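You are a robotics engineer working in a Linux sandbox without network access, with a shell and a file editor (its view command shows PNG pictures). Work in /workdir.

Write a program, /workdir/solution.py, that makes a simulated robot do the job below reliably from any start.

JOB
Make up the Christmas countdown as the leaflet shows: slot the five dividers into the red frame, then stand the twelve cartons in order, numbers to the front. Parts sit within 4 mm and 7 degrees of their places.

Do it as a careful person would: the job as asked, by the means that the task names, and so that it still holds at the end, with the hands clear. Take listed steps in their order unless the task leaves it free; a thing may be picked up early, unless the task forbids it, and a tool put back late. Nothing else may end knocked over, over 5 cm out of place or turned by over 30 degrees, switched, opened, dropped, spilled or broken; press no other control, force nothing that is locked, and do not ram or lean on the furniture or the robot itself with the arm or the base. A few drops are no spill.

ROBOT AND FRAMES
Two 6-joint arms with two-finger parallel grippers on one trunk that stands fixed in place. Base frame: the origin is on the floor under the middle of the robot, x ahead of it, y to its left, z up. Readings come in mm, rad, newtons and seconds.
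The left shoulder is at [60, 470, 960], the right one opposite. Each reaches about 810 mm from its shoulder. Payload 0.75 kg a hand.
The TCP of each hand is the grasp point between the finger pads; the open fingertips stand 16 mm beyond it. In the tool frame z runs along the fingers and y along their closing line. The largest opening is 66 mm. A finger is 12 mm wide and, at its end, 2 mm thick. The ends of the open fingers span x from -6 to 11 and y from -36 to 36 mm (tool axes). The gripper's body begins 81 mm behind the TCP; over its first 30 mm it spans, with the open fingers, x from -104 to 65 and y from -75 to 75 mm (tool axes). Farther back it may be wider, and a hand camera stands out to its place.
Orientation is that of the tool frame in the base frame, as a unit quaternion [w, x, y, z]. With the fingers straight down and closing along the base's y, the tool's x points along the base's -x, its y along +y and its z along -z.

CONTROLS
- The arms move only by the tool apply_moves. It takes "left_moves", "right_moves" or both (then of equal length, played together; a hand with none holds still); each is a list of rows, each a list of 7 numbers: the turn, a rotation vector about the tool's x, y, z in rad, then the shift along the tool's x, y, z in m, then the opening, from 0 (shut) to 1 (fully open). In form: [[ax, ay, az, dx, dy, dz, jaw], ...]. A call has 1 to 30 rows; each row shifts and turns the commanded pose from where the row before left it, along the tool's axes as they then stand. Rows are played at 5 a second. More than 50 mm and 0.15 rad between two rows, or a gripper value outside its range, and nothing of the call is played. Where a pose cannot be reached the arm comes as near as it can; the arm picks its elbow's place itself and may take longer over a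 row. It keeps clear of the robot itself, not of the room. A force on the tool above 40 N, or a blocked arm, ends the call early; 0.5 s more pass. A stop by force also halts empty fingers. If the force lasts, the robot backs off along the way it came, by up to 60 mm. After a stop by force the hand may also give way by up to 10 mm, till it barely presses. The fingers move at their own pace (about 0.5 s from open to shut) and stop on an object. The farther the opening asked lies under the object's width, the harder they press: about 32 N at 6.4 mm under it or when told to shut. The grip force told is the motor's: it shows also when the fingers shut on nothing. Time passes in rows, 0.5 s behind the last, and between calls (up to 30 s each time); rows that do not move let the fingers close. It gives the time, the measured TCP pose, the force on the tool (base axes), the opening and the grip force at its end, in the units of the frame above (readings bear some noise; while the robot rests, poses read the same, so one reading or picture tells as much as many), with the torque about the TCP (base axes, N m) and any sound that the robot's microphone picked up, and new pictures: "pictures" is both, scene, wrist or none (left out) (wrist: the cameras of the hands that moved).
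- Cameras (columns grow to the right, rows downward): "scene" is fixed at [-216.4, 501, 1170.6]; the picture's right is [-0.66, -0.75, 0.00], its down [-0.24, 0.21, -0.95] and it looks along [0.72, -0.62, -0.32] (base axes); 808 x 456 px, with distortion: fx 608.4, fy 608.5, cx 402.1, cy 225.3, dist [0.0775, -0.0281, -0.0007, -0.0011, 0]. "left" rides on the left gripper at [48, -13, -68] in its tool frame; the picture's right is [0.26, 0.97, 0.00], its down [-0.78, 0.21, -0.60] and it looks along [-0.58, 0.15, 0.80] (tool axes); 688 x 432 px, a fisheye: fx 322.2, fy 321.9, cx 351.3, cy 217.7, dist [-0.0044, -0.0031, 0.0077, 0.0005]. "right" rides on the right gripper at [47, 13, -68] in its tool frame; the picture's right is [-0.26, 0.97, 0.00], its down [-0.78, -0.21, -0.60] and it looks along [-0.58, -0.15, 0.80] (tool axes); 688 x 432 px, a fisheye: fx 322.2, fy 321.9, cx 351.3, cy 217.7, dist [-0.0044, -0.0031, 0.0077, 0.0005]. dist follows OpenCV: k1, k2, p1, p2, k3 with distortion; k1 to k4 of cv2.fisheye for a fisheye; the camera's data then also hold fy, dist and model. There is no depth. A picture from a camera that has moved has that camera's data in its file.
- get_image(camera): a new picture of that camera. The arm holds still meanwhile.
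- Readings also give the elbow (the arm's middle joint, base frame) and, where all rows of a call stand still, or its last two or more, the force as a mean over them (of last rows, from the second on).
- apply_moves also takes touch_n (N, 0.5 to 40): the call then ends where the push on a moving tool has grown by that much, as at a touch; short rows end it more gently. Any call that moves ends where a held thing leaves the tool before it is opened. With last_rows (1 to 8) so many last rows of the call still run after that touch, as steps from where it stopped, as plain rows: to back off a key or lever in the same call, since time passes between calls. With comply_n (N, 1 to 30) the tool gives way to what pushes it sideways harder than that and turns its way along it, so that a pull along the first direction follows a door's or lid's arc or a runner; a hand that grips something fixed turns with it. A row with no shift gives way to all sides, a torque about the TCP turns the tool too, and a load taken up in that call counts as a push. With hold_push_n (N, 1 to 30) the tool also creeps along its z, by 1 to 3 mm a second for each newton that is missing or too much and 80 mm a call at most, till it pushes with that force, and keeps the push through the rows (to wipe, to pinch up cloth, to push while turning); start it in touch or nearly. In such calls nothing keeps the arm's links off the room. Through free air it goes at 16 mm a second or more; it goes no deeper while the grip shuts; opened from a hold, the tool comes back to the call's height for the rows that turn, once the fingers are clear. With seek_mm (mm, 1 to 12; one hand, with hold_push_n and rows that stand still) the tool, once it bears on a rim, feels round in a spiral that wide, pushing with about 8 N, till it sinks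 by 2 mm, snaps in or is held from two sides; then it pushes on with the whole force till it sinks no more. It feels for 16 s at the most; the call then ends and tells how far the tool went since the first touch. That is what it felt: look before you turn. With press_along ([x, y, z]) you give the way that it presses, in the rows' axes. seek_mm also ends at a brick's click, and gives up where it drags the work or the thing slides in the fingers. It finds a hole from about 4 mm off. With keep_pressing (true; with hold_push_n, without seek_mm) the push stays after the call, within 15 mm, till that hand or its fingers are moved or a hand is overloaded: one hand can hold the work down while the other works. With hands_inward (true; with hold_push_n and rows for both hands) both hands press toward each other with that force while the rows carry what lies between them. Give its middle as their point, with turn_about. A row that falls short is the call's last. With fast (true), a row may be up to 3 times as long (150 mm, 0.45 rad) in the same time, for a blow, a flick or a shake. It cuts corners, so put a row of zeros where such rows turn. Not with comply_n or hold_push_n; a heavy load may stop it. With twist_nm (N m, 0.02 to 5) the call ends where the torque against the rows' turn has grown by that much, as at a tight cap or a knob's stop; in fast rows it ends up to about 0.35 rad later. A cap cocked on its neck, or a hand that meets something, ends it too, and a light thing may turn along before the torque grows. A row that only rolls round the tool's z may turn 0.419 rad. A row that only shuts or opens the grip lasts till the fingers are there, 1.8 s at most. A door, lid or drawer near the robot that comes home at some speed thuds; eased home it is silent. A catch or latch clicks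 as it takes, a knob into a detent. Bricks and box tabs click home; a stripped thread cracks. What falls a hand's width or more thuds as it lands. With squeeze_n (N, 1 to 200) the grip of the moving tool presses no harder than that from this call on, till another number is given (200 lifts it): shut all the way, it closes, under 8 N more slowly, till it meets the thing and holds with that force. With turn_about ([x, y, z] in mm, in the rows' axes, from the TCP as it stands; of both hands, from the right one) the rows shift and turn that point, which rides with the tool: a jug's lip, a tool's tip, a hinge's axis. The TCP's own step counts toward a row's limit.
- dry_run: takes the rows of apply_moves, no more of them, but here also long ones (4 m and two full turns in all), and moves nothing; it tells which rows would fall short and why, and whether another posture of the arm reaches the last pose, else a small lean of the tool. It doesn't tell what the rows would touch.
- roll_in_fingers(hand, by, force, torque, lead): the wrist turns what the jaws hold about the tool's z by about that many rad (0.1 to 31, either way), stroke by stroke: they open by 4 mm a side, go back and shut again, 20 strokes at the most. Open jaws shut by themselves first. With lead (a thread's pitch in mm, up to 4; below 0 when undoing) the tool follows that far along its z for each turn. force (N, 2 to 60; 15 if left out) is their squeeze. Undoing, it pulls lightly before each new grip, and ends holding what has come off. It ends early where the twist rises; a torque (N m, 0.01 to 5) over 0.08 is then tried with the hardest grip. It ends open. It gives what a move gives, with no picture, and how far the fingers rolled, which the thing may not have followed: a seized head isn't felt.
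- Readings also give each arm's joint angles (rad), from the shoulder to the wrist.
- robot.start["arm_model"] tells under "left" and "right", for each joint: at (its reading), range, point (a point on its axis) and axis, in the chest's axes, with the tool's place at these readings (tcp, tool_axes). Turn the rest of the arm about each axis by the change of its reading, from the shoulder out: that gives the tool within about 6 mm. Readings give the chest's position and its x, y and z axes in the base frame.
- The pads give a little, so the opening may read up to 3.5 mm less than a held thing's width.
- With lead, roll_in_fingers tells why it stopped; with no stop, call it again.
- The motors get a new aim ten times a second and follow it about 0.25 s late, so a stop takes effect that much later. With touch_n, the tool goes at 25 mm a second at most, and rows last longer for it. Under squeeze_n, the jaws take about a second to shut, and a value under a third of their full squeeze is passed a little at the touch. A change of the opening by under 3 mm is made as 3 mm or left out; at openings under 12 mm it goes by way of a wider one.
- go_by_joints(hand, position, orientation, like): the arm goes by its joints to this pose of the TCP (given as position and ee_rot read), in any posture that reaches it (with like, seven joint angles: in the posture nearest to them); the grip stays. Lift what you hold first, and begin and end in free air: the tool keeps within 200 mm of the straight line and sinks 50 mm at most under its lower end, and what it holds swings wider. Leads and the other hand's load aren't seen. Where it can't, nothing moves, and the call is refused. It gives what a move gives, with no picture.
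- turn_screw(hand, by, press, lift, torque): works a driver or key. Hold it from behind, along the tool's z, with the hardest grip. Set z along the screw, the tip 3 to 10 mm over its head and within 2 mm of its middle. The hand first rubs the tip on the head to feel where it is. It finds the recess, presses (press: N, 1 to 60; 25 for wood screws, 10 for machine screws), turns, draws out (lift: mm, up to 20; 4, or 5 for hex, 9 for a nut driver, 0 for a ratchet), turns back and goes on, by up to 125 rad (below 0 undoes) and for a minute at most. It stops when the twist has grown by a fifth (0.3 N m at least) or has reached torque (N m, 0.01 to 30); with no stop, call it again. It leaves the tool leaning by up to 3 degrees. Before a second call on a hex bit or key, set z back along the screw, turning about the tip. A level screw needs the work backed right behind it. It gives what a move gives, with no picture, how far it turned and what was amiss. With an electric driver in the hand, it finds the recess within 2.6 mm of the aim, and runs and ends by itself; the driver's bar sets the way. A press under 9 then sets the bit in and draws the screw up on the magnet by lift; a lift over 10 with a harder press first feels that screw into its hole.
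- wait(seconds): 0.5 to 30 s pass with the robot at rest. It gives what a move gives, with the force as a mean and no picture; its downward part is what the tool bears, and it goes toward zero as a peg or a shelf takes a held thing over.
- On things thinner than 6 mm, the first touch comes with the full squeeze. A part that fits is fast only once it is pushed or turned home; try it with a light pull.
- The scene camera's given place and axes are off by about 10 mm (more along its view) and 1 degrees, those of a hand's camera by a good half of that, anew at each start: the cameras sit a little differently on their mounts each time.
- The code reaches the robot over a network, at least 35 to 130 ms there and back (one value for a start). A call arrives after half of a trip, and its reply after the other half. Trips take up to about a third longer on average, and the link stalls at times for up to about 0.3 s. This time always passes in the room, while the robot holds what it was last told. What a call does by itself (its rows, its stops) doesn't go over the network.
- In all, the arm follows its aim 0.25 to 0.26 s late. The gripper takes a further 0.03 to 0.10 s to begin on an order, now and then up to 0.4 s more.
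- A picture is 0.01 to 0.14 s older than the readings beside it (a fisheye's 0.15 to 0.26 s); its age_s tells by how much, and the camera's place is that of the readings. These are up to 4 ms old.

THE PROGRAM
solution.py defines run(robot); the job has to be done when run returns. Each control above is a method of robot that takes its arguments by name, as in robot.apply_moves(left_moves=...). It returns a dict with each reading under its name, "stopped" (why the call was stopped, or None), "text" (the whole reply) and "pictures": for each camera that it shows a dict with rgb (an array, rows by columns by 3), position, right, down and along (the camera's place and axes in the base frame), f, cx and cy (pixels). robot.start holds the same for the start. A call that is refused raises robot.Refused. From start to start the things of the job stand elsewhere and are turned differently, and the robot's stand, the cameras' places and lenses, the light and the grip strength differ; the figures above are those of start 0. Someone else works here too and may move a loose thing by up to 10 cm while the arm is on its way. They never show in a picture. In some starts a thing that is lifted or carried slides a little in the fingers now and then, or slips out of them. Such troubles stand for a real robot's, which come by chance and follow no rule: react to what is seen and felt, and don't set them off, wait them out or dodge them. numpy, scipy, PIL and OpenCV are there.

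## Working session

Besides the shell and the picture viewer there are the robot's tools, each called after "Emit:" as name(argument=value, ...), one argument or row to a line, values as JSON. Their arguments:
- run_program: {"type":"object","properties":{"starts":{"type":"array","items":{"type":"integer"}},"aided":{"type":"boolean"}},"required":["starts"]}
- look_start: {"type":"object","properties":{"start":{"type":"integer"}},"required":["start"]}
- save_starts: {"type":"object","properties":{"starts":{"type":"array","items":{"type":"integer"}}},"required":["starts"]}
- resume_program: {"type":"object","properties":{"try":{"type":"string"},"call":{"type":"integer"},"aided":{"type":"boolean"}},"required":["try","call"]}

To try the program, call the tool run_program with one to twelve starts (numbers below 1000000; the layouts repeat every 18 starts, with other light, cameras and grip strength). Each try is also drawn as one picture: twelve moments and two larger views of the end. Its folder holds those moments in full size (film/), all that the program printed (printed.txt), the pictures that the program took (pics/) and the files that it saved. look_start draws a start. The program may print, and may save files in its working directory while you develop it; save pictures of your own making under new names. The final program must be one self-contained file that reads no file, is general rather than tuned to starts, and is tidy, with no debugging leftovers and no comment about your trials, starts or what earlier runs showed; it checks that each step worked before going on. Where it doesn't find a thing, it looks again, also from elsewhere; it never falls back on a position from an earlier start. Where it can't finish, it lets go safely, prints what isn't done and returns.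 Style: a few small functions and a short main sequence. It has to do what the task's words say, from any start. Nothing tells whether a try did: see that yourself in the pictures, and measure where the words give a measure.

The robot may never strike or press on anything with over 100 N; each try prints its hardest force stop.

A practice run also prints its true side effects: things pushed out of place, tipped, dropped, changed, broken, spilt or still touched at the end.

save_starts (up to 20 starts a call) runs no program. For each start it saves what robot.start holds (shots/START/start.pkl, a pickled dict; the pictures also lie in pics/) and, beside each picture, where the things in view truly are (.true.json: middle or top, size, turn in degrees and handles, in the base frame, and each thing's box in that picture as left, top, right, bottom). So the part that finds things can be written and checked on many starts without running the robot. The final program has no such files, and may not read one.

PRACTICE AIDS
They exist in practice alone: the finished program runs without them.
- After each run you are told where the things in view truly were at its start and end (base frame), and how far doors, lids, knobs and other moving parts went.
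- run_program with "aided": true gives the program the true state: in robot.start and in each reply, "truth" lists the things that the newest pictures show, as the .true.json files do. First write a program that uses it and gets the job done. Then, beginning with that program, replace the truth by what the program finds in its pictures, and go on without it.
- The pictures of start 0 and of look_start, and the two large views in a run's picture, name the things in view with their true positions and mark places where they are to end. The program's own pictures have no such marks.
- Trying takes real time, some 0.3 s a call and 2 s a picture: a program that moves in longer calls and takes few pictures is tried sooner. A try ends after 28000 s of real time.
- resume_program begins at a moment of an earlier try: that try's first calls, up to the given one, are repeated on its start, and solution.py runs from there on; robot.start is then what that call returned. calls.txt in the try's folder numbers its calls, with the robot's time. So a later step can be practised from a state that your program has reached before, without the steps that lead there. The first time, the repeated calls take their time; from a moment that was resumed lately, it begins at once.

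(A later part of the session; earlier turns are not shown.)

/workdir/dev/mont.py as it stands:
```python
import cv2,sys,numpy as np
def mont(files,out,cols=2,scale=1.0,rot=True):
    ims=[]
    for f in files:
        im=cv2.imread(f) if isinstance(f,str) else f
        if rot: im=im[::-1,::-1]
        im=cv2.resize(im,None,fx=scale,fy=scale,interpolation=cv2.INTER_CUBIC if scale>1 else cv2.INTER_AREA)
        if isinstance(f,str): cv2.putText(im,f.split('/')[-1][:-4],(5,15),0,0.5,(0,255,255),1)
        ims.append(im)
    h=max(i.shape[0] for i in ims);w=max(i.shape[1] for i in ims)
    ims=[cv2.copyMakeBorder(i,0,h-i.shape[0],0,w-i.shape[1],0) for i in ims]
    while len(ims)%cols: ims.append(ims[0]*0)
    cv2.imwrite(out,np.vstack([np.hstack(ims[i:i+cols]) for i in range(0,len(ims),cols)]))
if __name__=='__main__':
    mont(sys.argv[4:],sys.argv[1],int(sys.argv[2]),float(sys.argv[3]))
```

Emit:
run_program(
  starts=[0,2,4,14,11,15],
)

```text
start 0: the program ran to its end; ended at 673 s after 389 calls; force stops 0; side effects: none; picture: runs/018_start0/film.png
truly, at the start (base frame, mm): long divider middle [433.0, -20.0, 759.0], turned -90.0 degrees; long divider middle [378.0, -20.0, 759.0], turned -90.0 degrees; short divider middle [443.0, 205.0, 759.0], turned -90.0 degrees; short divider middle [383.0, 205.0, 759.0], turned -90.0 degrees; short divider middle [423.0, -245.0, 759.0], turned -90.0 degrees; red favor carton middle [634.0, -331.0, 775.0], turned 142.0 degrees; cream favor carton middle [549.0, 128.0, 775.0], turned -71.0 degrees; green favor carton middle [538.0, -245.0, 775.0], turned -78.0 degrees; pink favor carton middle [623.0, 205.0, 775.0], turned -94.0 degrees; teal favor carton middle [623.0, -170.0, 775.0], turned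 -81.0 degrees; gold favor carton middle [538.0, 280.0, 775.0], turned -104.0 degrees; white favor carton middle [623.0, 130.0, 775.0], turned -85.0 degrees; blue favor carton middle [538.0, -320.0, 775.0], turned -98.0 degrees; orange favor carton middle [538.0, 205.0, 775.0], turned -78.0 degrees; purple favor carton middle [538.0, -170.0, 775.0], turned -94.0 degrees; brown favor carton middle [641.0, 266.0, 775.0], turned 25.0 degrees
truly, at the end (base frame, mm): long divider middle [586.0, -19.0, 762.0], turned -90.0 degrees; long divider middle [544.0, -19.0, 762.0], turned -90.0 degrees; short divider middle [565.0, 23.0, 762.0], turned 0.0 degrees; short divider middle [565.0, -19.0, 762.0], turned 0.0 degrees; short divider middle [565.0, -61.0, 762.0], turned 0.0 degrees; red favor carton middle [606.0, 43.0, 778.0], turned -90.0 degrees; cream favor carton middle [549.0, 128.0, 775.0], turned -71.0 degrees; green favor carton middle [538.0, -245.0, 775.0], turned -78.0 degrees; pink favor carton middle [623.0, 205.0, 775.0], turned -94.0 degrees; teal favor carton middle [623.0, -170.0, 775.0], turned -81.0 degrees; gold favor carton middle [538.0, 280.0, 775.0], turned -104.0 degrees; white favor carton middle [623.0, 130.0, 775.0], turned -85.0 degrees; blue favor carton middle [538.0, -320.0, 775.0], turned -98.0 degrees; orange favor carton middle [538.0, 205.0, 775.0], turned -78.0 degrees; purple favor carton middle [538.0, -170.0, 775.0], turned -94.0 degrees; brown favor carton middle [641.0, 266.0, 775.0], turned 25.0 degrees
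no way is seen to move carton 2 (cream)
no way is seen to move carton 2 (cream)
no way is seen to move carton 2 (cream)
no way is seen to move carton 2 (cream)
Not done: carton 2 (cream) could not be put in its place
real 599 cpu 55 calls 389 sim 672.9

start 2: the program ran to its end; ended at 991 s after 592 calls; force stops 0; side effects: none; picture: runs/018_start2/film.png
truly, at the start (base frame, mm): long divider middle [333.0, -70.0, 759.0], turned -90.0 degrees; long divider middle [278.0, -70.0, 759.0], turned -90.0 degrees; short divider middle [343.0, 155.0, 759.0], turned -90.0 degrees; short divider middle [283.0, 155.0, 759.0], turned -90.0 degrees; short divider middle [323.0, -295.0, 759.0], turned -90.0 degrees; red favor carton middle [523.0, -370.0, 775.0], turned -85.0 degrees; cream favor carton middle [438.0, 80.0, 775.0], turned -98.0 degrees; green favor carton middle [419.0, -310.0, 775.0], turned -34.0 degrees; pink favor carton middle [523.0, 155.0, 775.0], turned -94.0 degrees; teal favor carton middle [523.0, -220.0, 775.0], turned -81.0 degrees; gold favor carton middle [438.0, 230.0, 775.0], turned -104.0 degrees; white favor carton middle [523.0, 80.0, 775.0], turned -85.0 degrees; blue favor carton middle [438.0, -370.0, 775.0], turned -98.0 degrees; orange favor carton middle [438.0, 155.0, 775.0], turned -78.0 degrees; purple favor carton middle [438.0, -220.0, 775.0], turned -94.0 degrees; brown favor carton middle [523.0, 230.0, 775.0], turned -81.0 degrees
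truly, at the end (base frame, mm): long divider middle [484.0, -70.0, 762.0], turned 90.0 degrees; long divider middle [442.0, -69.0, 762.0], turned 89.0 degrees; short divider middle [464.0, -70.0, 762.0], turned 180.0 degrees; short divider middle [464.0, -28.0, 762.0], turned 179.0 degrees; short divider middle [463.0, -112.0, 762.0], turned 0.0 degrees; red favor carton middle [504.0, -7.0, 778.0], turned 90.0 degrees; cream favor carton middle [504.0, -48.0, 778.0], turned -90.0 degrees; green favor carton middle [505.0, -91.0, 778.0], turned 89.0 degrees; pink favor carton middle [505.0, -132.0, 778.0], turned -90.0 degrees; teal favor carton middle [463.0, -7.0, 778.0], turned -91.0 degrees; gold favor carton middle [463.0, -48.0, 778.0], turned -90.0 degrees; white favor carton middle [464.0, -91.0, 778.0], turned -91.0 degrees; blue favor carton middle [463.0, -133.0, 778.0], turned 89.0 degrees; orange favor carton middle [421.0, -5.0, 778.0], turned -91.0 degrees; purple favor carton middle [422.0, -48.0, 778.0], turned 89.0 degrees; brown favor carton middle [420.0, -90.0, 778.0], turned -91.0 degrees
real 873 cpu 59 calls 592 sim 990.8

start 4: the program ran to its end; ended at 1088 s after 669 calls; force stops 0; side effects: none; picture: runs/018_start4/film.png
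truly, at the start (base frame, mm): long divider middle [433.0, 80.0, 759.0], turned -90.0 degrees; long divider middle [378.0, 80.0, 759.0], turned -90.0 degrees; short divider middle [443.0, 305.0, 759.0], turned -90.0 degrees; short divider middle [383.0, 305.0, 759.0], turned -90.0 degrees; short divider middle [423.0, -145.0, 759.0], turned -90.0 degrees; red favor carton middle [623.0, -220.0, 775.0], turned -85.0 degrees; cream favor carton middle [538.0, 230.0, 775.0], turned -98.0 degrees; green favor carton middle [538.0, -145.0, 775.0], turned -78.0 degrees; pink favor carton middle [623.0, 305.0, 775.0], turned -94.0 degrees; teal favor carton middle [610.0, -65.0, 775.0], turned 112.0 degrees; gold favor carton middle [548.0, 374.0, 775.0], turned 0.0 degrees; white favor carton middle [623.0, 230.0, 775.0], turned -85.0 degrees; blue favor carton middle [538.0, -220.0, 775.0], turned -98.0 degrees; orange favor carton middle [538.0, 305.0, 775.0], turned -78.0 degrees; purple favor carton middle [538.0, -70.0, 775.0], turned -94.0 degrees; brown favor carton middle [623.0, 380.0, 775.0], turned -81.0 degrees
truly, at the end (base frame, mm): long divider middle [584.0, 82.0, 762.0], turned -90.0 degrees; long divider middle [542.0, 81.0, 762.0], turned -90.0 degrees; short divider middle [563.0, 81.0, 762.0], turned 0.0 degrees; short divider middle [563.0, 123.0, 762.0], turned 0.0 degrees; short divider middle [563.0, 39.0, 762.0], turned 0.0 degrees; red favor carton middle [604.0, 143.0, 778.0], turned -90.0 degrees; cream favor carton middle [605.0, 101.0, 778.0], turned -90.0 degrees; green favor carton middle [605.0, 60.0, 778.0], turned -88.0 degrees; pink favor carton middle [607.0, 18.0, 778.0], turned -88.0 degrees; teal favor carton middle [563.0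, 143.0, 778.0], turned 90.0 degrees; gold favor carton middle [562.0, 102.0, 778.0], turned -90.0 degrees; white favor carton middle [562.0, 60.0, 778.0], turned -89.0 degrees; blue favor carton middle [563.0, 18.0, 778.0], turned -90.0 degrees; orange favor carton middle [520.0, 143.0, 778.0], turned -90.0 degrees; purple favor carton middle [523.0, 102.0, 778.0], turned -90.0 degrees; brown favor carton middle [521.0, 60.0, 778.0], turned -90.0 degrees
real 969 cpu 70 calls 669 sim 1087.5

start 14: the program ran to its end; ended at 1273 s after 926 calls; force stops 0; side effects: divider short0 is still touched; picture: runs/018_start14/film.png
truly, at the start (base frame, mm): long divider middle [433.0, 30.0, 759.0], turned -90.0 degrees; long divider middle [378.0, 30.0, 759.0], turned -90.0 degrees; short divider middle [443.0, 255.0, 759.0], turned -90.0 degrees; short divider middle [383.0, 255.0, 759.0], turned -90.0 degrees; short divider middle [423.0, -195.0, 759.0], turned -90.0 degrees; red favor carton middle [623.0, -270.0, 775.0], turned -85.0 degrees; cream favor carton middle [538.0, 180.0, 775.0], turned -98.0 degrees; green favor carton middle [538.0, -195.0, 775.0], turned -78.0 degrees; pink favor carton middle [623.0, 255.0, 775.0], turned -94.0 degrees; teal favor carton middle [623.0, -120.0, 775.0], turned -81.0 degrees; gold favor carton middle [538.0, 330.0, 775.0], turned -104.0 degrees; white favor carton middle [623.0, 180.0, 775.0], turned -85.0 degrees; blue favor carton middle [538.0, -270.0, 775.0], turned -98.0 degrees; orange favor carton middle [546.0, 241.0, 775.0], turned -121.0 degrees; purple favor carton middle [538.0, -120.0, 775.0], turned -94.0 degrees; brown favor carton middle [623.0, 330.0, 775.0], turned -81.0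 degrees
truly, at the end (base frame, mm): long divider middle [595.0, 20.0, 762.0], turned -91.0 degrees; long divider middle [567.0, -12.0, 770.0], turned -107.0 degrees; short divider middle [282.0, 475.0, 1039.0], turned -157.0 degrees; short divider middle [579.0, 82.0, 772.0], turned 0.0 degrees; short divider middle [424.0, -195.0, 759.0], turned -90.0 degrees; red favor carton middle [624.0, -270.0, 775.0], turned -85.0 degrees; cream favor carton middle [538.0, 180.0, 775.0], turned -98.0 degrees; teal favor carton middle [624.0, -120.0, 775.0], turned -81.0 degrees; gold favor carton middle [538.0, 330.0, 775.0], turned -104.0 degrees; white favor carton middle [623.0, 180.0, 775.0], turned -85.0 degrees; blue favor carton middle [539.0, -270.0, 775.0], turned -98.0 degrees; orange favor carton middle [546.0, 241.0, 775.0], turned -121.0 degrees; purple favor carton middle [539.0, -120.0, 775.0], turned -94.0 degrees; brown favor carton middle [623.0, 330.0, 775.0], turned -81.0 degrees; grey favor carton middle [624.0, -195.0, 775.0], turned -104.0 degrees
short divider does not go in
short divider does not go in
short divider does not go in
short divider does not go in
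short divider does not go in
short divider does not go in
Not done: short divider could not be put in its place
real 1679 cpu 134 calls 926 sim 1272.6

start 11: the program ran to its end; ended at 906 s after 545 calls; force stops 0; side effects: none; picture: runs/018_start11/film.png
truly, at the start (base frame, mm): long divider middle [333.0, -20.0, 759.0], turned -90.0 degrees; long divider middle [278.0, -20.0, 759.0], turned -90.0 degrees; short divider middle [343.0, 205.0, 759.0], turned -90.0 degrees; short divider middle [283.0, 205.0, 759.0], turned -90.0 degrees; short divider middle [323.0, -245.0, 759.0], turned -90.0 degrees; red favor carton middle [543.0, -305.0, 775.0], turned 64.0 degrees; cream favor carton middle [438.0, 130.0, 775.0], turned -98.0 degrees; green favor carton middle [438.0, -245.0, 775.0], turned -78.0 degrees; pink favor carton middle [523.0, 205.0, 775.0], turned -94.0 degrees; teal favor carton middle [538.0, -171.0, 775.0], turned 17.0 degrees; gold favor carton middle [438.0, 280.0, 775.0], turned -104.0 degrees; white favor carton middle [540.0, 145.0, 775.0], turned 104.0 degrees; blue favor carton middle [447.0, -314.0, 775.0], turned -44.0 degrees; orange favor carton middle [438.0, 205.0, 775.0], turned -78.0 degrees; purple favor carton middle [447.0, -180.0, 775.0], turned 13.0 degrees; brown favor carton middle [523.0, 280.0, 775.0], turned -81.0 degrees
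truly, at the end (base frame, mm): long divider middle [484.0, -19.0, 762.0], turned -90.0 degrees; long divider middle [442.0, -19.0, 762.0], turned -90.0 degrees; short divider middle [462.0, -19.0, 762.0], turned 0.0 degrees; short divider middle [462.0, 23.0, 762.0], turned 180.0 degrees; short divider middle [462.0, -62.0, 762.0], turned 0.0 degrees; red favor carton middle [506.0, 42.0, 778.0], turned 90.0 degrees; cream favor carton middle [506.0, 2.0, 778.0], turned -90.0 degrees; green favor carton middle [505.0, -42.0, 778.0], turned 90.0 degrees; pink favor carton middle [504.0, -83.0, 778.0], turned -90.0 degrees; teal favor carton middle [463.0, 42.0, 778.0], turned 90.0 degrees; gold favor carton middle [463.0, 0.0, 778.0], turned -90.0 degrees; white favor carton middle [463.0, -41.0, 778.0], turned 90.0 degrees; blue favor carton middle [463.0, -83.0, 778.0], turned 91.0 degrees; orange favor carton middle [420.0, 43.0, 778.0], turned -90.0 degrees; purple favor carton middle [421.0, 0.0, 778.0], turned 90.0 degrees; brown favor carton middle [421.0, -39.0, 778.0], turned -90.0 degrees
real 789 cpu 51 calls 545 sim 905.8

start 15: the program ran to its end; ended at 379 s after 183 calls; force stops 0; side effects: none; picture: runs/018_start15/film.png
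truly, at the start (base frame, mm): long divider middle [383.0, -70.0, 759.0], turned -90.0 degrees; long divider middle [328.0, -70.0, 759.0], turned -90.0 degrees; short divider middle [393.0, 155.0, 759.0], turned -90.0 degrees; short divider middle [333.0, 155.0, 759.0], turned -90.0 degrees; short divider middle [373.0, -295.0, 759.0], turned -90.0 degrees; red favor carton middle [573.0, -370.0, 775.0], turned -85.0 degrees; cream favor carton middle [488.0, 80.0, 775.0], turned -98.0 degrees; green favor carton middle [488.0, -295.0, 775.0], turned -78.0 degrees; pink favor carton middle [573.0, 155.0, 775.0], turned -94.0 degrees; teal favor carton middle [573.0, -220.0, 775.0], turned -81.0 degrees; gold favor carton middle [488.0, 230.0, 775.0], turned -104.0 degrees; white favor carton middle [583.0, 97.0, 775.0], turned -42.0 degrees; blue favor carton middle [488.0, -370.0, 775.0], turned -98.0 degrees; orange favor carton middle [488.0, 155.0, 775.0], turned -78.0 degrees; purple favor carton middle [488.0, -220.0, 775.0], turned -94.0 degrees; brown favor carton middle [581.0, 242.0, 775.0], turned -49.0 degrees
truly, at the end (base frame, mm): long divider middle [533.0, -69.0, 762.0], turned -90.0 degrees; long divider middle [491.0, -71.0, 762.0], turned 90.0 degrees; short divider middle [393.0, 155.0, 759.0], turned -90.0 degrees; short divider middle [333.0, 155.0, 759.0], turned -90.0 degrees; short divider middle [373.0, -295.0, 759.0], turned -90.0 degrees; red favor carton middle [573.0, -370.0, 775.0], turned -85.0 degrees; cream favor carton middle [488.0, 80.0, 775.0], turned -98.0 degrees; green favor carton middle [488.0, -295.0, 775.0], turned -78.0 degrees; pink favor carton middle [573.0, 155.0, 775.0], turned -94.0 degrees; teal favor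 carton middle [573.0, -220.0, 775.0], turned -81.0 degrees; gold favor carton middle [488.0, 230.0, 775.0], turned -104.0 degrees; white favor carton middle [583.0, 97.0, 775.0], turned -42.0 degrees; blue favor carton middle [488.0, -370.0, 775.0], turned -98.0 degrees; orange favor carton middle [488.0, 155.0, 775.0], turned -78.0 degrees; purple favor carton middle [488.0, -220.0, 775.0], turned -94.0 degrees; brown favor carton middle [581.0, 242.0, 775.0], turned -49.0 degrees
long divider is not where it was
Not done: long divider could not be put in its place
real 335 cpu 50 calls 183 sim 379.2
```

```bash
cd /workdir && cat > dev/sum.sh <<'E'
#!/bin/bash
# compact story of a run
grep -E "plan|BLOCKED|SLID|TROUBLE|STOPPED|RESULT|down" /workdir/runs/$1/notes.txt | sed -E 's/ +/ /g; s/\[ /[/g' | cut -c1-${2:-150}
E
chmod +x dev/sum.sh; dev/sum.sh 018_start15; grep -v "candidate\|fingers\|see trial" runs/018_start15/notes.txt | sed -n '/RESULT long/,$p' | sed -E 's/ +/ /g; s/\[ /[/g' | grep -v "\] frame \(left\|right\)" | head -60 | cut -c1-160
```

```text
[63 132] plan long divider right lean 25 along 21 cost 4 (2 + 2) direct 4 to [21. 0. 3.] twist 180
[87 181] down dip 0.0 end 4.0 foot 3.3 [0.1 -0.01 0.33] [-0.04 0.11 0.02]
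[91 188] RESULT long divider True 0.52 [0.39 0.1 0.22] [-0.11 -0.54 -0.06] frame [0.07 -0.06 0.3 ]
[91 188] plan long divider right lean 15 along 21 cost 4 (2 + 2) direct 4 to [-21. 0. 3.] twist 0
[115 231] down dip 0.0 end 4.0 foot 3.2 [0.25 13.37 0.22] [0.01 -0.03 -0.13]
[119 237] RESULT long divider False 0.34 [-0.76 -8.26 16.02] [7.62 -2.15 0.44] frame [0.05 -0.35 10.98]
[119 237] plan long divider right lean 15 along 21 cost 4 (2 + 2) direct 4 to [-21. 0. 3.] twist 180
[121 242] TROUBLE long divider is not where it was
[91 188] RESULT long divider True 0.52 [0.39 0.1 0.22] [-0.11 -0.54 -0.06] frame [0.07 -0.06 0.3 ]
[91 188] plan long divider right lean 15 along 21 cost 4 (2 + 2) direct 4 to [-21. 0. 3.] twist 0
[94 199] see long divider 0.52 [-0.09 -0.08 -0.02] [-0.59 -0.27 0.24]
[96 202] ease 30.7 [0.1 -1.7 -0.8 -0.1] bias [1. -2. 0. 1. -3. 1.] fz 3.7 elbow 1.12
[97 204] ease 24.7 [0.5 -0.5 -1.5 -0.2] bias [2. -3. 0. 2. -7. 2.] fz 3.6 elbow 1.12
[98 205] ease 18.7 [0. -0.2 -0.8 -0.2] bias [3. -5. 0. 3. -6. 2.] fz 3.4 elbow 1.12
[99 206] pinched 1.7 lean 14.9 along 21.2 height 17.4 lateral 0.3
[103 218] in hand 0.50 [0.1 0.2 -0.3 -0.2 0. 0.4] 0.46 [-0.1 0.5 -0.2 0.1 2.1 3.3] shift 4.0
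[105 221] ease 40.0 [-0.2 -0.5 0. -0.2] bias [0. -2. 0. 0. -4. -1.] fz 3.4 elbow 1.12
[106 221] in hand 0.55 [0.2 0.1 -0.3 -0.2 0.2 0.1] 0.50 [-0.4 0.5 -0.2 0.1 1.9 3.2] shift 4.6
[107 223] ease 36.0 [0.2 0.2 0.9 -0.2] bias [1. -2. 0. 0. -5. -1.] fz 4.4 elbow 1.12
[108 224] ease 33.5 [-0. -0.2 0. -0.2] bias [1. -2. 0. 0. -5. -1.] fz 3.6 elbow 1.12
[109 225] ease 28.3 [0.4 0.3 -0.6 -0.2] bias [1. -2. 0. 0. -5. -1.] fz 3.7 elbow 1.12
[110 226] ease 25.9 [0.2 0.2 0.7 -0.2] bias [1. -2. 0. 0. -5. -1.] fz 3.9 elbow 1.13
[111 227] ease 24.7 [-0.2 -0. -0.3 0. ] bias [1. -2. 0. 0. -5. -1.] fz 3.4 elbow 1.13
[112 228] ease 21.5 [0. -0.1 -0.1 0. ] bias [1. -2. 0. 0. -5. -1.] fz 3.0 elbow 1.13
[113 229] ease 18.4 [0.1 -0.3 0.5 0. ] bias [1. -2. 0. 0. -5. -1.] fz 3.8 elbow 1.14
[114 230] ease 16.5 [-0.6 -0.9 -0.7 -0.1] bias [1. -2. 0. 0. -5. -1.] fz 3.5 elbow 1.14
[115 231] in hand 0.48 [0.1 0. -0.3 -0.2 0.2 0.2] 0.50 [0. 4.7 -0.3 -0.5 2.1 3.3] shift 4.3
[115 231] down dip 0.0 end 4.0 foot 3.2 [0.25 13.37 0.22] [0.01 -0.03 -0.13]
[119 237] see long divider 0.22 [0.5 -0.91 0.13] [-0.19 0.1 0.7 ]
[119 237] see long divider 0.34 [7.62 -2.15 0.44] [-0.76 -8.26 16.02]
[119 237] RESULT long divider False 0.34 [-0.76 -8.26 16.02] [7.62 -2.15 0.44] frame [0.05 -0.35 10.98]
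[119 237] plan long divider right lean 15 along 21 cost 4 (2 + 2) direct 4 to [-21. 0. 3.] twist 180
[121 242] see long divider 0.28 [0.02 -0.53 0.21] [-0.02 -4.36 -0.45]
[121 242] see long divider 0.25 [0.01 -0.34 0.25] [-0.16 -0.86 -0.06]
[121 242] TROUBLE long divider is not where it was
[153 302] assigned carton 1 (red) (array([576.9, -367.3, 735.6]), 5.5) 0.07
[153 302] assigned carton 2 (cream) (array([486.3, 79.3, 738.4]), -7.3) 0.02
[153 302] assigned carton 3 (green) (array([490.8, -293. , 736.9]), 12.7) 0.16
[153 302] assigned carton 4 (pink) (array([570.5, 154.5, 738.5]), -3.8) 0.02
[153 302] assigned carton 5 (teal) (array([575. , -217. , 736.8]), 9.7) 0.11
[153 302] assigned carton 6 (gold) (array([485. , 229.2, 739.3]), -13.2) 0.06
[153 302] assigned carton 7 (white) (array([580.8, 96.5, 738.3]), 48.2) 0.06
[153 302] assigned carton 8 (blue) (array([491.7, -368.2, 736.2]), -6.9) 0.06
[153 302] assigned carton 9 (orange) (array([485.3, 153.9, 739. ]), 12.5) 0.22
[153 302] assigned carton 10 (purple) (array([489.8, -219.4, 737. ]), -4.2) 0.05
[153 302] assigned carton 11 (brown) (array([578. , 242.6, 738.7]), 41.4) 0.12
[153 302] assigned carton 12 (grey) (array([563.3, -276.9, 736.7]), 24.8) 0.01
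[153 302] assigned short divider (array([389. , 154.2, 738.7]), 0.8) 49281.81
[153 302] assigned short divider (array([329.3, 153.2, 738.9]), 0.8) 84480.29
[153 302] assigned short divider (array([374.2, -292.1, 736.6]), 0.9) 50439.52
[182 365] assigned carton 1 (red) (array([577.4, -370.9, 735.7]), 5.7) 0.04
[182 365] assigned carton 2 (cream) (array([486.6, 79.6, 738.4]), -7.2) 0.03
[182 365] assigned carton 3 (green) (array([491.2, -295.8, 736.7]), 12.6) 0.14
[182 365] assigned carton 4 (pink) (array([571.2, 155.5, 738.7]), -3.5) 0.04
[182 365] assigned carton 5 (teal) (array([575.4, -219.8, 736.7]), 9.7) 0.15
[182 365] assigned carton 6 (gold) (array([485.4, 230. , 739.3]), -13.1) 0.05
[182 365] assigned carton 7 (white) (array([581.2, 97.3, 738. ]), 48.3) 0.03
[182 365] assigned carton 8 (blue) (array([491.8, -371.6, 736.3]), -6.8) 0.04
[182 365] assigned carton 9 (orange) (array([485.6, 154.3, 738.8]), 12.6) 0.19
[182 365] assigned carton 10 (purple) (array([490.7, -220.9, 737.1]), -4.2) 0.17
[182 365] assigned carton 11 (brown) (array([578. , 242.9, 738.5]), 41.5) 0.11
[182 365] assigned carton 12 (grey) (array([564.3, -278.2, 736.8]), 24.9) 0.02
[182 365] assigned short divider (array([389.6, 154.5, 738.9]), 0.6) 49090.93
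[182 365] assigned short divider (array([330.6, 153.2, 739.1]), 0.7) 83881.85
[182 365] assigned short divider (array([374.9, -298. , 737.3]), 0.7) 52922.05
```

```bash
cd /workdir && dev/sum.sh 018_start14 | head -40; dev/sum.sh 018_start0
```

```text
[62 129] plan long divider left lean 35 along 21 cost 23 (3 + 20) direct 23 to [21. 0. 3.] twist 0
[87 174] down dip 1.0 end 5.0 foot 4.8 [0.55 12.96 1.76] [-0.91 -2.78 -0.07]
[91 180] RESULT long divider True 0.29 [0.49 0.79 -1.75] [-1.62 0.13 0.07] frame [0.24 -0.39 -9.12]
[91 180] plan long divider left lean 35 along 21 cost 6 (3 + 3) direct 6 to [-21. 0. 3.] twist 0
[121 220] SLID
[121 220] down dip 0.0 end 4.0 foot 9.2 [1.13 4.46 6.21] [-3.08 -0.89 0.19]
[125 226] RESULT long divider True 0.32 [1.46 0.15 1.88] [-2.51 0.9 0.18] frame [0.07 -0.42 -14.68]
[125 226] plan short divider left lean 25 along 40 cost 8 (4 + 4) direct 8 to [0. 42. 3.] twist 0
[150 263] BLOCKED dip 0.0 end 4.0 foot 18.3 [-0.64 -2.07 15.26] [-0.81 1.07 0.26]
[166 283] BLOCKED dip 0.0 end 4.0 foot 18.0 [-0.7 0.11 14.96] [-0.36 0.74 0.09]
[178 298] BLOCKED dip 0.0 end 4.0 foot 30.9 [-0.28 -3.86 27.94] [-0.92 1.02 0.28]
[194 316] BLOCKED dip 0.0 end 4.0 foot 18.0 [-0.93 -2.25 15.05] [-0.83 0.9 0.17]
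[206 331] BLOCKED dip 0.0 end 4.0 foot 30.4 [0.6 -4.11 27.42] [-1.22 0.6 0.14]
[228 356] BLOCKED dip 0.0 end 4.0 foot 16.5 [0.03 -1.35 13.53] [-0.94 0.8 0.05]
[242 372] BLOCKED dip 0.0 end 4.0 foot 29.3 [-0.33 -4.06 26.29] [-1.2 0.76 0.22]
[258 390] BLOCKED dip 0.0 end 4.0 foot 16.3 [-0.71 -2.26 13.34] [-1.02 0.56 -0.18]
[259 392] TROUBLE short divider does not go in
[274 410] BLOCKED dip 0.0 end 4.0 foot 29.3 [-0.95 -2.73 26.29] [-0.96 0.62 -0.01]
[289 426] BLOCKED dip 0.0 end 4.0 foot 29.1 [-1.1 -4.2 26.13] [-0.95 0.74 -0.14]
[301 440] BLOCKED dip 0.0 end 4.0 foot 28.9 [0.31 -2.56 25.86] [-0.62 0.45 0.33]
[313 454] BLOCKED dip 0.0 end 4.0 foot 29.0 [0.06 -3.48 25.97] [-0.88 0.55 0.07]
[327 471] BLOCKED dip 0.0 end 4.0 foot 28.1 [-1.02 -0.11 25.09] [-0.74 0.01 -0.24]
[340 486] BLOCKED dip 0.0 end 4.0 foot 28.1 [0.13 -1.82 25.13] [-0.83 0.44 0.22]
[359 508] SLID
[359 508] BLOCKED dip 0.0 end 4.0 foot 14.7 [0.68 -0.12 11.73] [-3.5 -0.15 1.31]
[377 528] BLOCKED dip 0.0 end 4.0 foot 16.8 [-1.31 -4.13 13.76] [-0.79 0.21 -0.46]
[378 530] TROUBLE short divider does not go in
[395 550] BLOCKED dip 0.0 end 4.0 foot 15.4 [-0.75 -3.45 12.43] [-0.7 0.83 0.72]
[417 575] SLID
[417 575] BLOCKED dip 0.0 end 4.0 foot 15.9 [-1.51 -2.41 12.86] [-3.81 0.86 -0.02]
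[420 580] SLID
[432 593] BLOCKED dip 0.0 end 4.0 foot 17.5 [-1.82 -3.6 14.55] [-0.52 0.33 -0.01]
[450 614] BLOCKED dip 0.0 end 4.0 foot 15.7 [-0.57 -2.14 12.68] [-0.87 0.43 0.48]
[474 641] down dip 0.0 end 4.0 foot 6.8 [0.1 -1.87 3.76] [-0.47 0.77 -0.27]
[478 646] RESULT short divider True 0.4 [0.27 -0.18 -0.53] [0.15 -2.05 -0.89] frame [-0.57 2.38 -5.68]
[478 646] plan short divider left lean 42 along -8 cost 5 (2 + 3) direct 5 to [0. 0. 3.] twist 180
[488 668] SLID
[499 681] BLOCKED dip 0.0 end 4.0 foot 34.0 [-0.03 -1.98 30.98] [0.24 0.18 -0.38]
[511 696] BLOCKED dip 0.0 end 4.0 foot 34.2 [-0.75 -1.66 31.23] [-0.56 -0.09 -0.43]
[525 712] BLOCKED dip 0.0 end 4.0 foot 33.7 [-0.91 -2.09 30.73] [-0.22 0.83 -0.57]
[64 130] plan long divider right lean 35 along 21 cost 46 (3 + 43) direct 46 to [21. 0. 3.] twist 180
[92 183] SLID
[92 183] BLOCKED dip 2.9 end 6.9 foot 14.4 [-2.96 0.92 11.37] [1.3 4.94 0.31]
[108 202] down dip 1.5 end 5.5 foot 5.7 [-1.61 -1.22 2.67] [-1.9 3.59 -0.06]
[112 209] RESULT long divider True 0.5 [0.36 -0.29 0.55] [0.17 -0.17 -0.03] frame [-0.41 -0.1 0.55]
[112 209] plan long divider right lean 35 along 21 cost 6 (3 + 4) direct 6 to [-21. 0. 3.] twist 180
[143 248] down dip -0.0 end 4.0 foot 4.2 [-1.88 -0.83 1.17] [-0.19 0.32 -0.23]
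[147 255] RESULT long divider True 0.39 [1.21 -0.15 0.7 ] [-0.08 -3.2 -0.19] frame [-0.15 1.41 2.24]
[147 255] plan short divider left lean 35 along 40 cost 11 (5 + 6) direct 11 to [0. 42. 3.] twist 0
[174 299] down dip -0.0 end 4.0 foot 3.2 [0.65 1. 0.25] [-0. 0.06 -0.1 ]
[178 306] RESULT short divider True 0.37 [-0.46 0.19 1.01] [0.76 0.57 0.18] frame [-0.05 1.24 3.21]
[178 306] plan short divider left lean 35 along 40 cost 28 (5 + 23) direct 28 to [0. 0. 3.] twist 0
[204 345] down dip 0.3 end 4.3 foot 4.8 [-1.24 0.69 1.83] [-1.57 2.29 -0.58]
[208 351] RESULT short divider True 0.31 [-0.8 0.03 2.43] [-0.58 0.75 -0.04] frame [0.47 1.95 2.85]
[208 351] plan short divider right lean 25 along 0 cost 3 (0 + 3) direct 3 to [0. -42. 3.] twist 0
[235 395] down dip 0.0 end 4.0 foot 3.4 [-0.38 0.8 0.37] [-0.18 0.24 -0.1 ]
[239 401] RESULT short divider True 0.47 [-0.17 0.31 0.74] [0.29 -0.55 -0.08] frame [0.42 2.36 1.48]
[239 401] plan carton 1 (red) right lean 15 along 0 cost 66 (0 + 0) direct 2019 to [-110. -60. 0.] twist 0
[256 431] down dip -0.0 end 1.0 foot 1.4 [-0.06 0.51 1.41] [-0.01 -0.06 0.06]
[260 436] RESULT carton 1 (red) False 0.7 [0.25 -0.15 1.11] [0.3 -0.1 0.06] frame [0.36 2.42 1.62]
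[260 436] plan carton 1 (red) left lean 54 along 9 cost 47 (4 + 43) direct 47 to [42. 63. 3.] twist 0
[276 467] SLID
[285 477] down dip 1.1 end 7.1 foot 6.7 [-1.21 -0.3 3.75] [-0.97 -2.47 0.04]
[289 481] RESULT carton 1 (red) True 0.47 [-1.05 -0.42 0.55] [-0.24 -0.02 0.37] frame [0.17 2.27 1.35]
[289 481] plan carton 2 (cream) left lean 42 along 9 cost 1332 (2 + 1329) direct 1332 to [42. 21. 3.] twist 0
[289 481] TROUBLE no way is seen to move carton 2 (cream)
[321 539] plan carton 2 (cream) left lean 42 along 9 cost 1321 (2 + 1318) direct 1321 to [42. 21. 3.] twist 0
[321 539] TROUBLE no way is seen to move carton 2 (cream)
[353 601] plan carton 2 (cream) left lean 42 along 9 cost 1316 (2 + 1313) direct 1316 to [42. 21. 3.] twist 0
[353 601] TROUBLE no way is seen to move carton 2 (cream)
[385 661] plan carton 2 (cream) left lean 42 along 9 cost 1319 (2 + 1317) direct 1319 to [42. 21. 3.] twist 0
[385 661] TROUBLE no way is seen to move carton 2 (cream)
```

```bash
cd /workdir && grep -E "^\[(10[0-9]|11[0-9]|12[0-3]) .*\] frame" runs/018_start15/notes.txt | sed -E 's/ +/ /g; s/\[ /[/g'; echo; grep -E "^\[(7[0-9]|8[0-9]|9[0-9]|1[0-4][0-9]) .*\] frame" runs/018_start14/notes.txt | sed -E 's/ +/ /g; s/\[ /[/g'; cd dev; python show.py 18_15 2 1.0 115 119; cp a.png b.png; python show.py 18_14 2 1.0 87 91; python -c "
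import cv2,numpy as np
cv2.imwrite('a.png',np.vstack([cv2.imread('b.png'),cv2.imread('a.png')]))"
```

```text
[103 218] frame right 1 0.65 [0.02 0. 0.04] [0.18 0.17 0.12] sd [0.96 0.94 0.69] [0.06 0.14 0.14] at [0.06 -0.11 0.23]
[106 221] frame right 1 0.79 [-0.01 -0.09 0.03] [-0.12 -0.02 -0.14] sd [0.76 0.74 0.49] [0.05 0.11 0.1 ] at [0.07 -0.06 0.14]
[115 231] frame right 1 0.43 [0.07 -0.01 -0.05] [-3.23 -7.23 -9.36] sd [1.57 1.56 0.52] [0.1 0.08 0.11] at [0.11 -0.15 0.21]
[119 237] frame right 1 0.34 [-0.01 -0.09 0.07] [-0.3 -0.02 0.1 ] sd [0.91 0.87 0.59] [0.07 0.17 0.16] at [0.05 -0.35 10.98]
[119 237] frame right 9 0.39 [-0.62 0.01 0.14] [0.29 5.49 2.01] sd [2.73 2.61 1.76] [0.08 0.18 0.19] at [0.05 -0.35 10.98]
[119 237] RESULT long divider False 0.34 [-0.76 -8.26 16.02] [7.62 -2.15 0.44] frame [0.05 -0.35 10.98]
[121 242] frame right 1 0.38 [-0.02 -0.09 0.08] [0.07 0.4 0.63] sd [0.94 0.89 0.67] [0.07 0.17 0.14] at [0.05 -0.35 10.98]
[121 242] frame right 9 0.36 [-0.28 0. -0.09] [4.09 5.33 3.56] sd [2.81 2.67 2. ] [0.1 0.22 0.19] at [0.05 -0.35 10.98]

[72 157] frame left 1 0.81 [-0.06 0.1 0.05] [0.06 0.36 -0.26] sd [0.9 0.8 0.9] [0.06 0.18 0.12] at [0. 0. 0.]
[75 161] frame left 1 0.85 [-0.01 0.04 -0.02] [0.07 0.02 0.18] sd [0.51 0.49 0.51] [0.06 0.11 0.07] at [0. 0. 0.]
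[87 174] frame left 1 0.5 [0.07 -0.23 0.06] [3.15 -2.25 -10.49] sd [1.55 1.53 0.65] [0.11 0.16 0.07] at [0. 0. 0.]
[91 180] frame left 1 0.45 [-0.01 -0.01 -0.03] [-0.28 -0.08 1.21] sd [0.94 0.87 0.59] [0.06 0.36 0.12] at [0.24 -0.43 -9.63]
[91 180] RESULT long divider True 0.29 [0.49 0.79 -1.75] [-1.62 0.13 0.07] frame [0.24 -0.39 -9.12]
[93 185] frame left 1 0.55 [-0.46 -0.46 0.08] [-2.25 1.85 2.27] sd [1. 1.17 0.95] [0.34 0.41 0.33] at [0.24 -0.39 -9.12]
[102 198] frame left 1 0.47 [-0.18 0. -0.1 ] [0.24 0.74 2.93] sd [0.88 0.85 0.7 ] [0.07 0.42 0.13] at [0.24 0.07 -8.45]
[105 202] frame left 1 0.52 [0.06 0.07 0. ] [0.26 -0.33 -0.83] sd [0.72 0.72 0.56] [0.06 0.19 0.11] at [0.21 -0.19 -7.63]
[121 220] frame left 1 0.54 [0.03 0.18 0.03] [1.33 -1.93 -7.24] sd [1.56 1.55 0.54] [0.07 0.1 0.09] at [0.2 -0.23 -7.91]
[125 226] frame left 1 0.41 [-0.03 -0.06 -0.01] [-0.06 0.3 1.73] sd [0.91 0.85 0.61] [0.07 0.27 0.14] at [0.07 -0.42 -14.68]
[125 226] frame left 9 0.41 [-0.5 -0.44 0.09] [-3.55 3.94 5.95] sd [2.72 2.56 1.84] [0.11 0.26 0.19] at [0.07 -0.42 -14.68]
[125 226] RESULT long divider True 0.32 [1.46 0.15 1.88] [-2.51 0.9 0.18] frame [0.07 -0.42 -14.68]
[127 232] frame left 1 0.29 [-0.08 -0.29 0.09] [-0.69 0.33 -0.04] sd [1.42 1.11 1.23] [0.37 0.83 0.43] at [0.07 -0.42 -14.68]
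[127 232] frame left 9 0.42 [-0.01 0.06 -0.12] [-4.97 3.38 2.94] sd [4.27 3.34 3.69] [0.8 2.11 0.95] at [0.07 -0.42 -14.68]
[135 246] frame left 1 0.32 [-0.06 -0.01 0.14] [2.12 0.62 -0.22] sd [0.95 1.01 0.73] [0.19 0.16 0.21] at [0.07 -0.42 -14.68]
[135 246] frame left 9 0.74 [-0.02 -0.27 -0.01] [-14.66 -3.17 -2.49] sd [2.86 3.03 2.18] [0.12 0.08 0.13] at [0.07 -0.42 -14.68]
[138 251] frame left 1 0.7 [0.08 -0.17 0.05] [-3.12 -0.55 -0.41] sd [1.79 1.84 0.79] [0.08 0.07 0.12] at [-0.04 -0.61 -9.87]
```

View /workdir/dev/a.png

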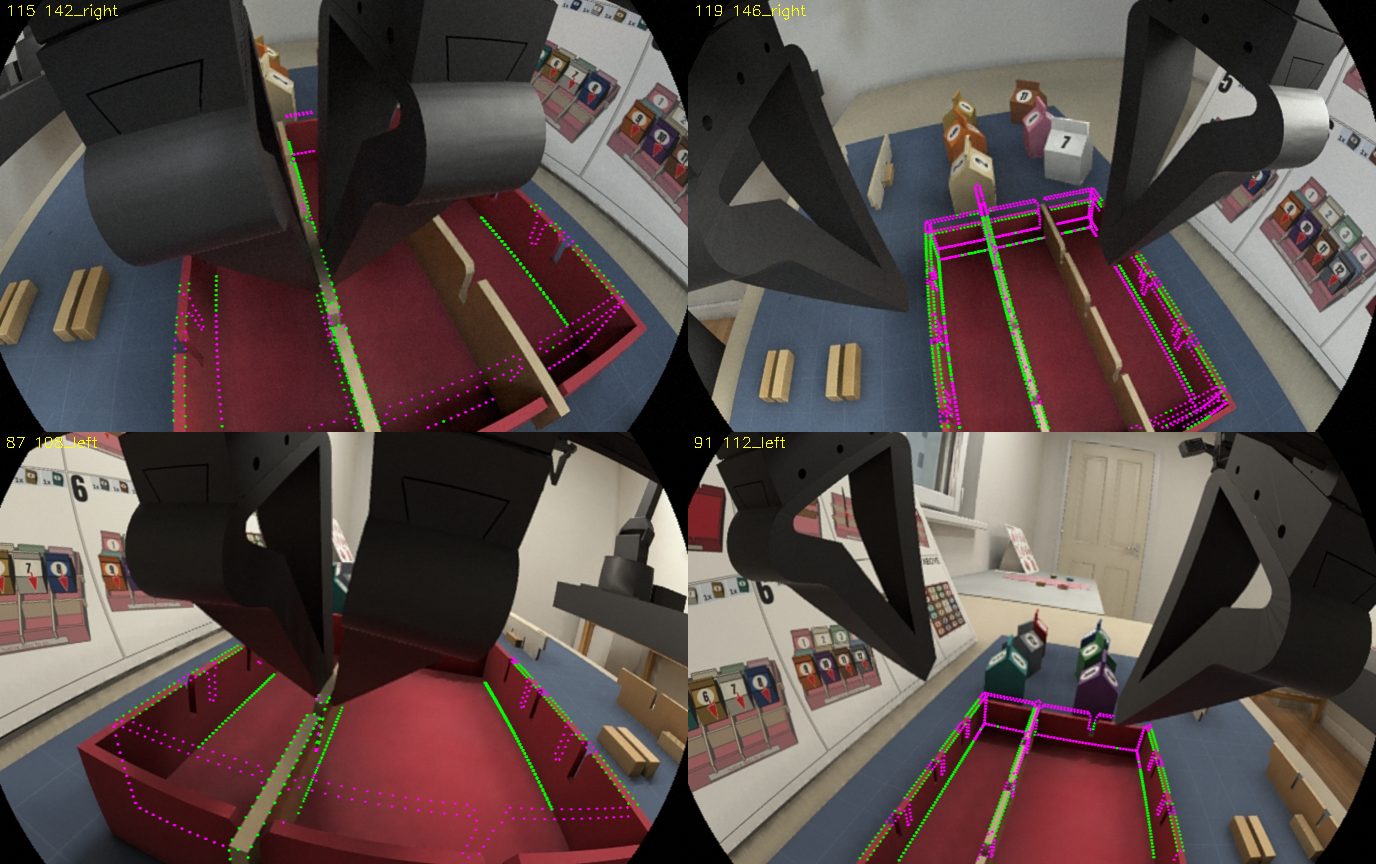

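```bash
cd /workdir && dev/sum.sh 018_start4 135; for s in 2 11; do dev/sum.sh 018_start$s | grep -E "BLOCK|SLID|TROUBLE|STOPP"; done
```

```text
[63 133] plan long divider left lean 35 along 21 cost 7 (3 + 4) direct 7 to [21. 0. 3.] twist 0
[90 182] down dip 0.0 end 4.0 foot 5.3 [0.31 0.41 2.29] [0.14 -0.43 0.06]
[94 188] RESULT long divider True 0.44 [0.15 0. 0.83] [-0.34 0.79 0.11] frame [0.02 1.29 -0.66]
[94 188] plan long divider left lean 25 along 21 cost 5 (2 + 2) direct 5 to [-21. 0. 3.] twist 0
[118 221] down dip 0.0 end 4.0 foot 3.9 [-0.59 9.89 0.95] [0.07 -0.01 0.05]
[122 227] RESULT long divider True 0.4 [0.02 1.43 -3.05] [-1.61 0.21 0.19] frame [0.06 0.32 -6.88]
[122 227] plan short divider left lean 25 along 0 cost 0 (0 + 0) direct 0 to [0. 42. 3.] twist 0
[148 267] BLOCKED dip 0.0 end 4.0 foot 16.5 [-7.34 -0.5 13.5 ] [-0.36 0.42 -0.22]
[166 290] down dip 0.0 end 4.0 foot 4.3 [0.07 0.82 1.29] [0.06 0.04 -0.31]
[170 295] RESULT short divider True 0.36 [-0.11 -0.03 0.61] [-0.16 2.01 -0.13] frame [-0.19 0.59 -0.73]
[170 295] plan short divider left lean 35 along -8 cost 3 (2 + 2) direct 3 to [0. 0. 3.] twist 0
[180 318] SLID
[198 338] down dip 0.0 end 4.0 foot 5.7 [0.24 0.47 2.71] [0.32 -0.46 -0.37]
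[202 344] RESULT short divider True 0.36 [0.17 0.12 0.39] [0.17 0.76 -0.11] frame [-0.17 0.58 -0.1 ]
[202 344] plan short divider left lean 25 along 40 cost 25 (21 + 5) direct 25 to [0. -42. 3.] twist 0
[229 384] down dip 0.0 end 4.0 foot 3.0 [-0.17 -0.2 0.04] [-0.06 0.76 -0.1 ]
[233 391] RESULT short divider True 0.38 [-0.22 -0.04 0.33] [-0.08 2.06 -0. ] frame [0.16 0.61 0.38]
[233 391] plan carton 1 (red) right lean 35 along 0 cost 28 (4 + 1) direct 2797 to [-110. -110. 0.] twist 180
[250 426] down dip 0.0 end 1.0 foot 0.7 [-1.62 0.02 0.66] [-0.24 0.34 -0.06]
[254 432] RESULT carton 1 (red) False 0.57 [1.43 -0.05 1.18] [0.18 0.04 0.05] frame [0.1 0.81 0.91]
[254 432] plan carton 1 (red) left lean 35 along 0 cost 4 (1 + 3) direct 4 to [42. 63. 3.] twist 0
[279 472] down dip 0.0 end 6.0 foot 5.5 [-0.96 -0.5 2.46] [0.45 0.42 -0.17]
[283 478] RESULT carton 1 (red) True 0.53 [-1.01 -0.43 1.31] [-0.26 -0.32 0.34] frame [0.05 0.79 0.95]
[283 478] plan carton 2 (cream) left lean 42 along 0 cost 7 (2 + 5) direct 7 to [42. 21. 3.] twist 0
[305 508] down dip 0.0 end 6.0 foot 6.1 [-0.01 0.15 3.13] [0.47 0.38 0.27]
[309 514] RESULT carton 2 (cream) True 0.54 [0.01 0.45 1.74] [-0.65 0.11 0.01] frame [0.09 0.72 0.38]
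[309 514] plan carton 3 (green) right lean 15 along 0 cost 36 (0 + 0) direct 1450 to [-180. -110. 0.] twist 180
[326 547] down dip 0.0 end 1.0 foot 1.2 [0.34 0.39 1.16] [-0.01 -0.05 -0.12]
[330 552] RESULT carton 3 (green) False 0.63 [0.06 -0.16 0.58] [0.3 -0.04 -0.18] frame [0.08 0.92 0.46]
[330 552] plan carton 3 (green) left lean 54 along 0 cost 15 (3 + 12) direct 15 to [42. -21. 3.] twist 0
[351 590] SLID
[351 590] down dip 0.1 end 6.1 foot 6.1 [-1.44 -4.22 3.06] [-2.41 -0.72 0.82]
[355 595] RESULT carton 3 (green) True 0.44 [-1.22 -0.26 0.61] [-0.74 -0. -0.07] frame [0.12 1.01 0.75]
[355 595] plan carton 4 (pink) left lean 48 along 9 cost 135 (4 + 131) direct 135 to [42. -63. 3.] twist 0
[376 626] down dip 2.3 end 12.8 foot 8.8 [0.83 0.62 5.75] [-3.02 -5.23 0.16]
[380 631] RESULT carton 4 (pink) True 0.52 [0.81 0.94 1.33] [-1.13 -0.06 0.85] frame [0.19 0.63 0.55]
[380 631] plan carton 5 (teal) left lean 48 along 9 cost 44 (41 + 3) direct 44 to [0. 63. 3.] twist 25
[390 653] SLID
[401 666] down dip 0.0 end 6.0 foot 6.3 [-0.74 -0.94 3.25] [0.12 0.24 0.47]
[405 671] RESULT carton 5 (teal) True 0.49 [-1.35 -0.39 0.43] [-0.65 0.07 0.01] frame [0.14 0.65 0.76]
[405 671] plan carton 6 (gold) left lean 25 along 0 cost 5 (4 + 1) direct 5 to [0. 21. 3.] twist 180
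[416 694] SLID
[430 711] SLID
[430 711] down dip 0.0 end 6.0 foot 6.3 [-2.11 -0.58 3.32] [-0.15 0.95 0.35]
[434 716] RESULT carton 6 (gold) True 0.48 [-1.57 0.02 1.59] [-0.87 -0.4 0.44] frame [0.27 0.03 0.68]
[434 716] plan carton 7 (white) left lean 35 along 0 cost 3 (1 + 2) direct 3 to [0. -21. 3.] twist 0
[460 751] down dip 0.0 end 6.0 foot 4.1 [-1.37 -0.39 1.08] [0.23 0.94 0.09]
[464 756] RESULT carton 7 (white) True 0.49 [-1.2 -0.24 1.27] [-0.82 0.02 0.49] frame [0.34 0.12 0.94]
[464 756] plan carton 8 (blue) right lean 54 along 9 cost 14 (4 + 10) direct 14 to [0. -63. 3.] twist 180
[486 795] BLOCKED dip 0.0 end 6.0 foot 28.4 [-2.94 -1.06 25.36] [0.01 0.55 0.16]
[507 820] SLID
[507 820] down dip 0.0 end 6.0 foot 5.7 [1.37 2.61 2.7 ] [1.44 -0.33 0.79]
[511 827] RESULT carton 8 (blue) True 0.4 [-0.41 -0.62 0.17] [0.11 0. -1.05] frame [0.33 -0.06 0.65]
[511 827] plan carton 9 (orange) left lean 15 along 0 cost 0 (0 + 0) direct 0 to [-42. 63. 3.] twist 0
[532 862] BLOCKED dip 0.0 end 6.0 foot 29.2 [3.44 -1.02 26.19] [-0.29 -0.8 0.16]
[548 882] down dip 0.0 end 6.0 foot 6.0 [-0.18 -0.44 3.01] [0.17 0.17 0.03]
[552 887] RESULT carton 9 (orange) True 0.6 [-0.3 -0.28 1.92] [-0.69 -0.36 0.07] frame [0.23 0.23 0.47]
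[552 887] plan carton 10 (purple) left lean 48 along 0 cost 23 (21 + 2) direct 23 to [-42. 21. 3.] twist 25
[577 923] down dip 0.0 end 6.0 foot 6.4 [1.31 1.25 3.36] [0.12 0.3 0.67]
[581 928] RESULT carton 10 (purple) True 0.44 [0.81 -0.24 0.34] [-0.32 0.69 0.44] frame [0.16 0.02 0.99]
[610 986] plan carton 11 (brown) left lean 25 along 0 cost 0 (0 + 0) direct 0 to [-42. -21. 3.] twist 0
[621 1012] SLID
[634 1028] SLID
[634 1028] down dip 0.0 end 6.0 foot 6.6 [0.58 -0.87 3.59] [-1.07 0.27 -0.13]
[638 1033] RESULT carton 11 (brown) True 0.55 [0.14 -0.36 0.73] [-1.06 -0.29 -0.33] frame [0.26 -0.16 0.87]
[638 1033] plan carton 12 (grey) right lean 42 along 0 cost 5 (2 + 3) direct 5 to [-42. -63. 3.] twist 180
[664 1075] down dip 0.0 end 6.0 foot 6.7 [-0.65 1.21 3.67] [0.36 0.4 -0.24]
[668 1082] RESULT carton 12 (grey) True 0.49 [0.14 -0.53 1.28] [0.37 0.36 0.1 ] frame [0.21 0.06 0.77]
[180 337] BLOCKED dip 0.0 end 4.0 foot 15.4 [-0.46 -0.13 12.44] [-0.07 0.63 0.46]
[195 355] BLOCKED dip 0.0 end 4.0 foot 15.2 [-0.16 0.25 12.25] [0.02 0.16 0.25]
[411 695] SLID
[481 801] SLID
[199 353] BLOCKED dip -0.0 end 4.0 foot 15.5 [2.62 -1.04 12.51] [-0.7 -1.07 0.04]
[299 506] SLID
[314 536] SLID
[512 846] SLID
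```

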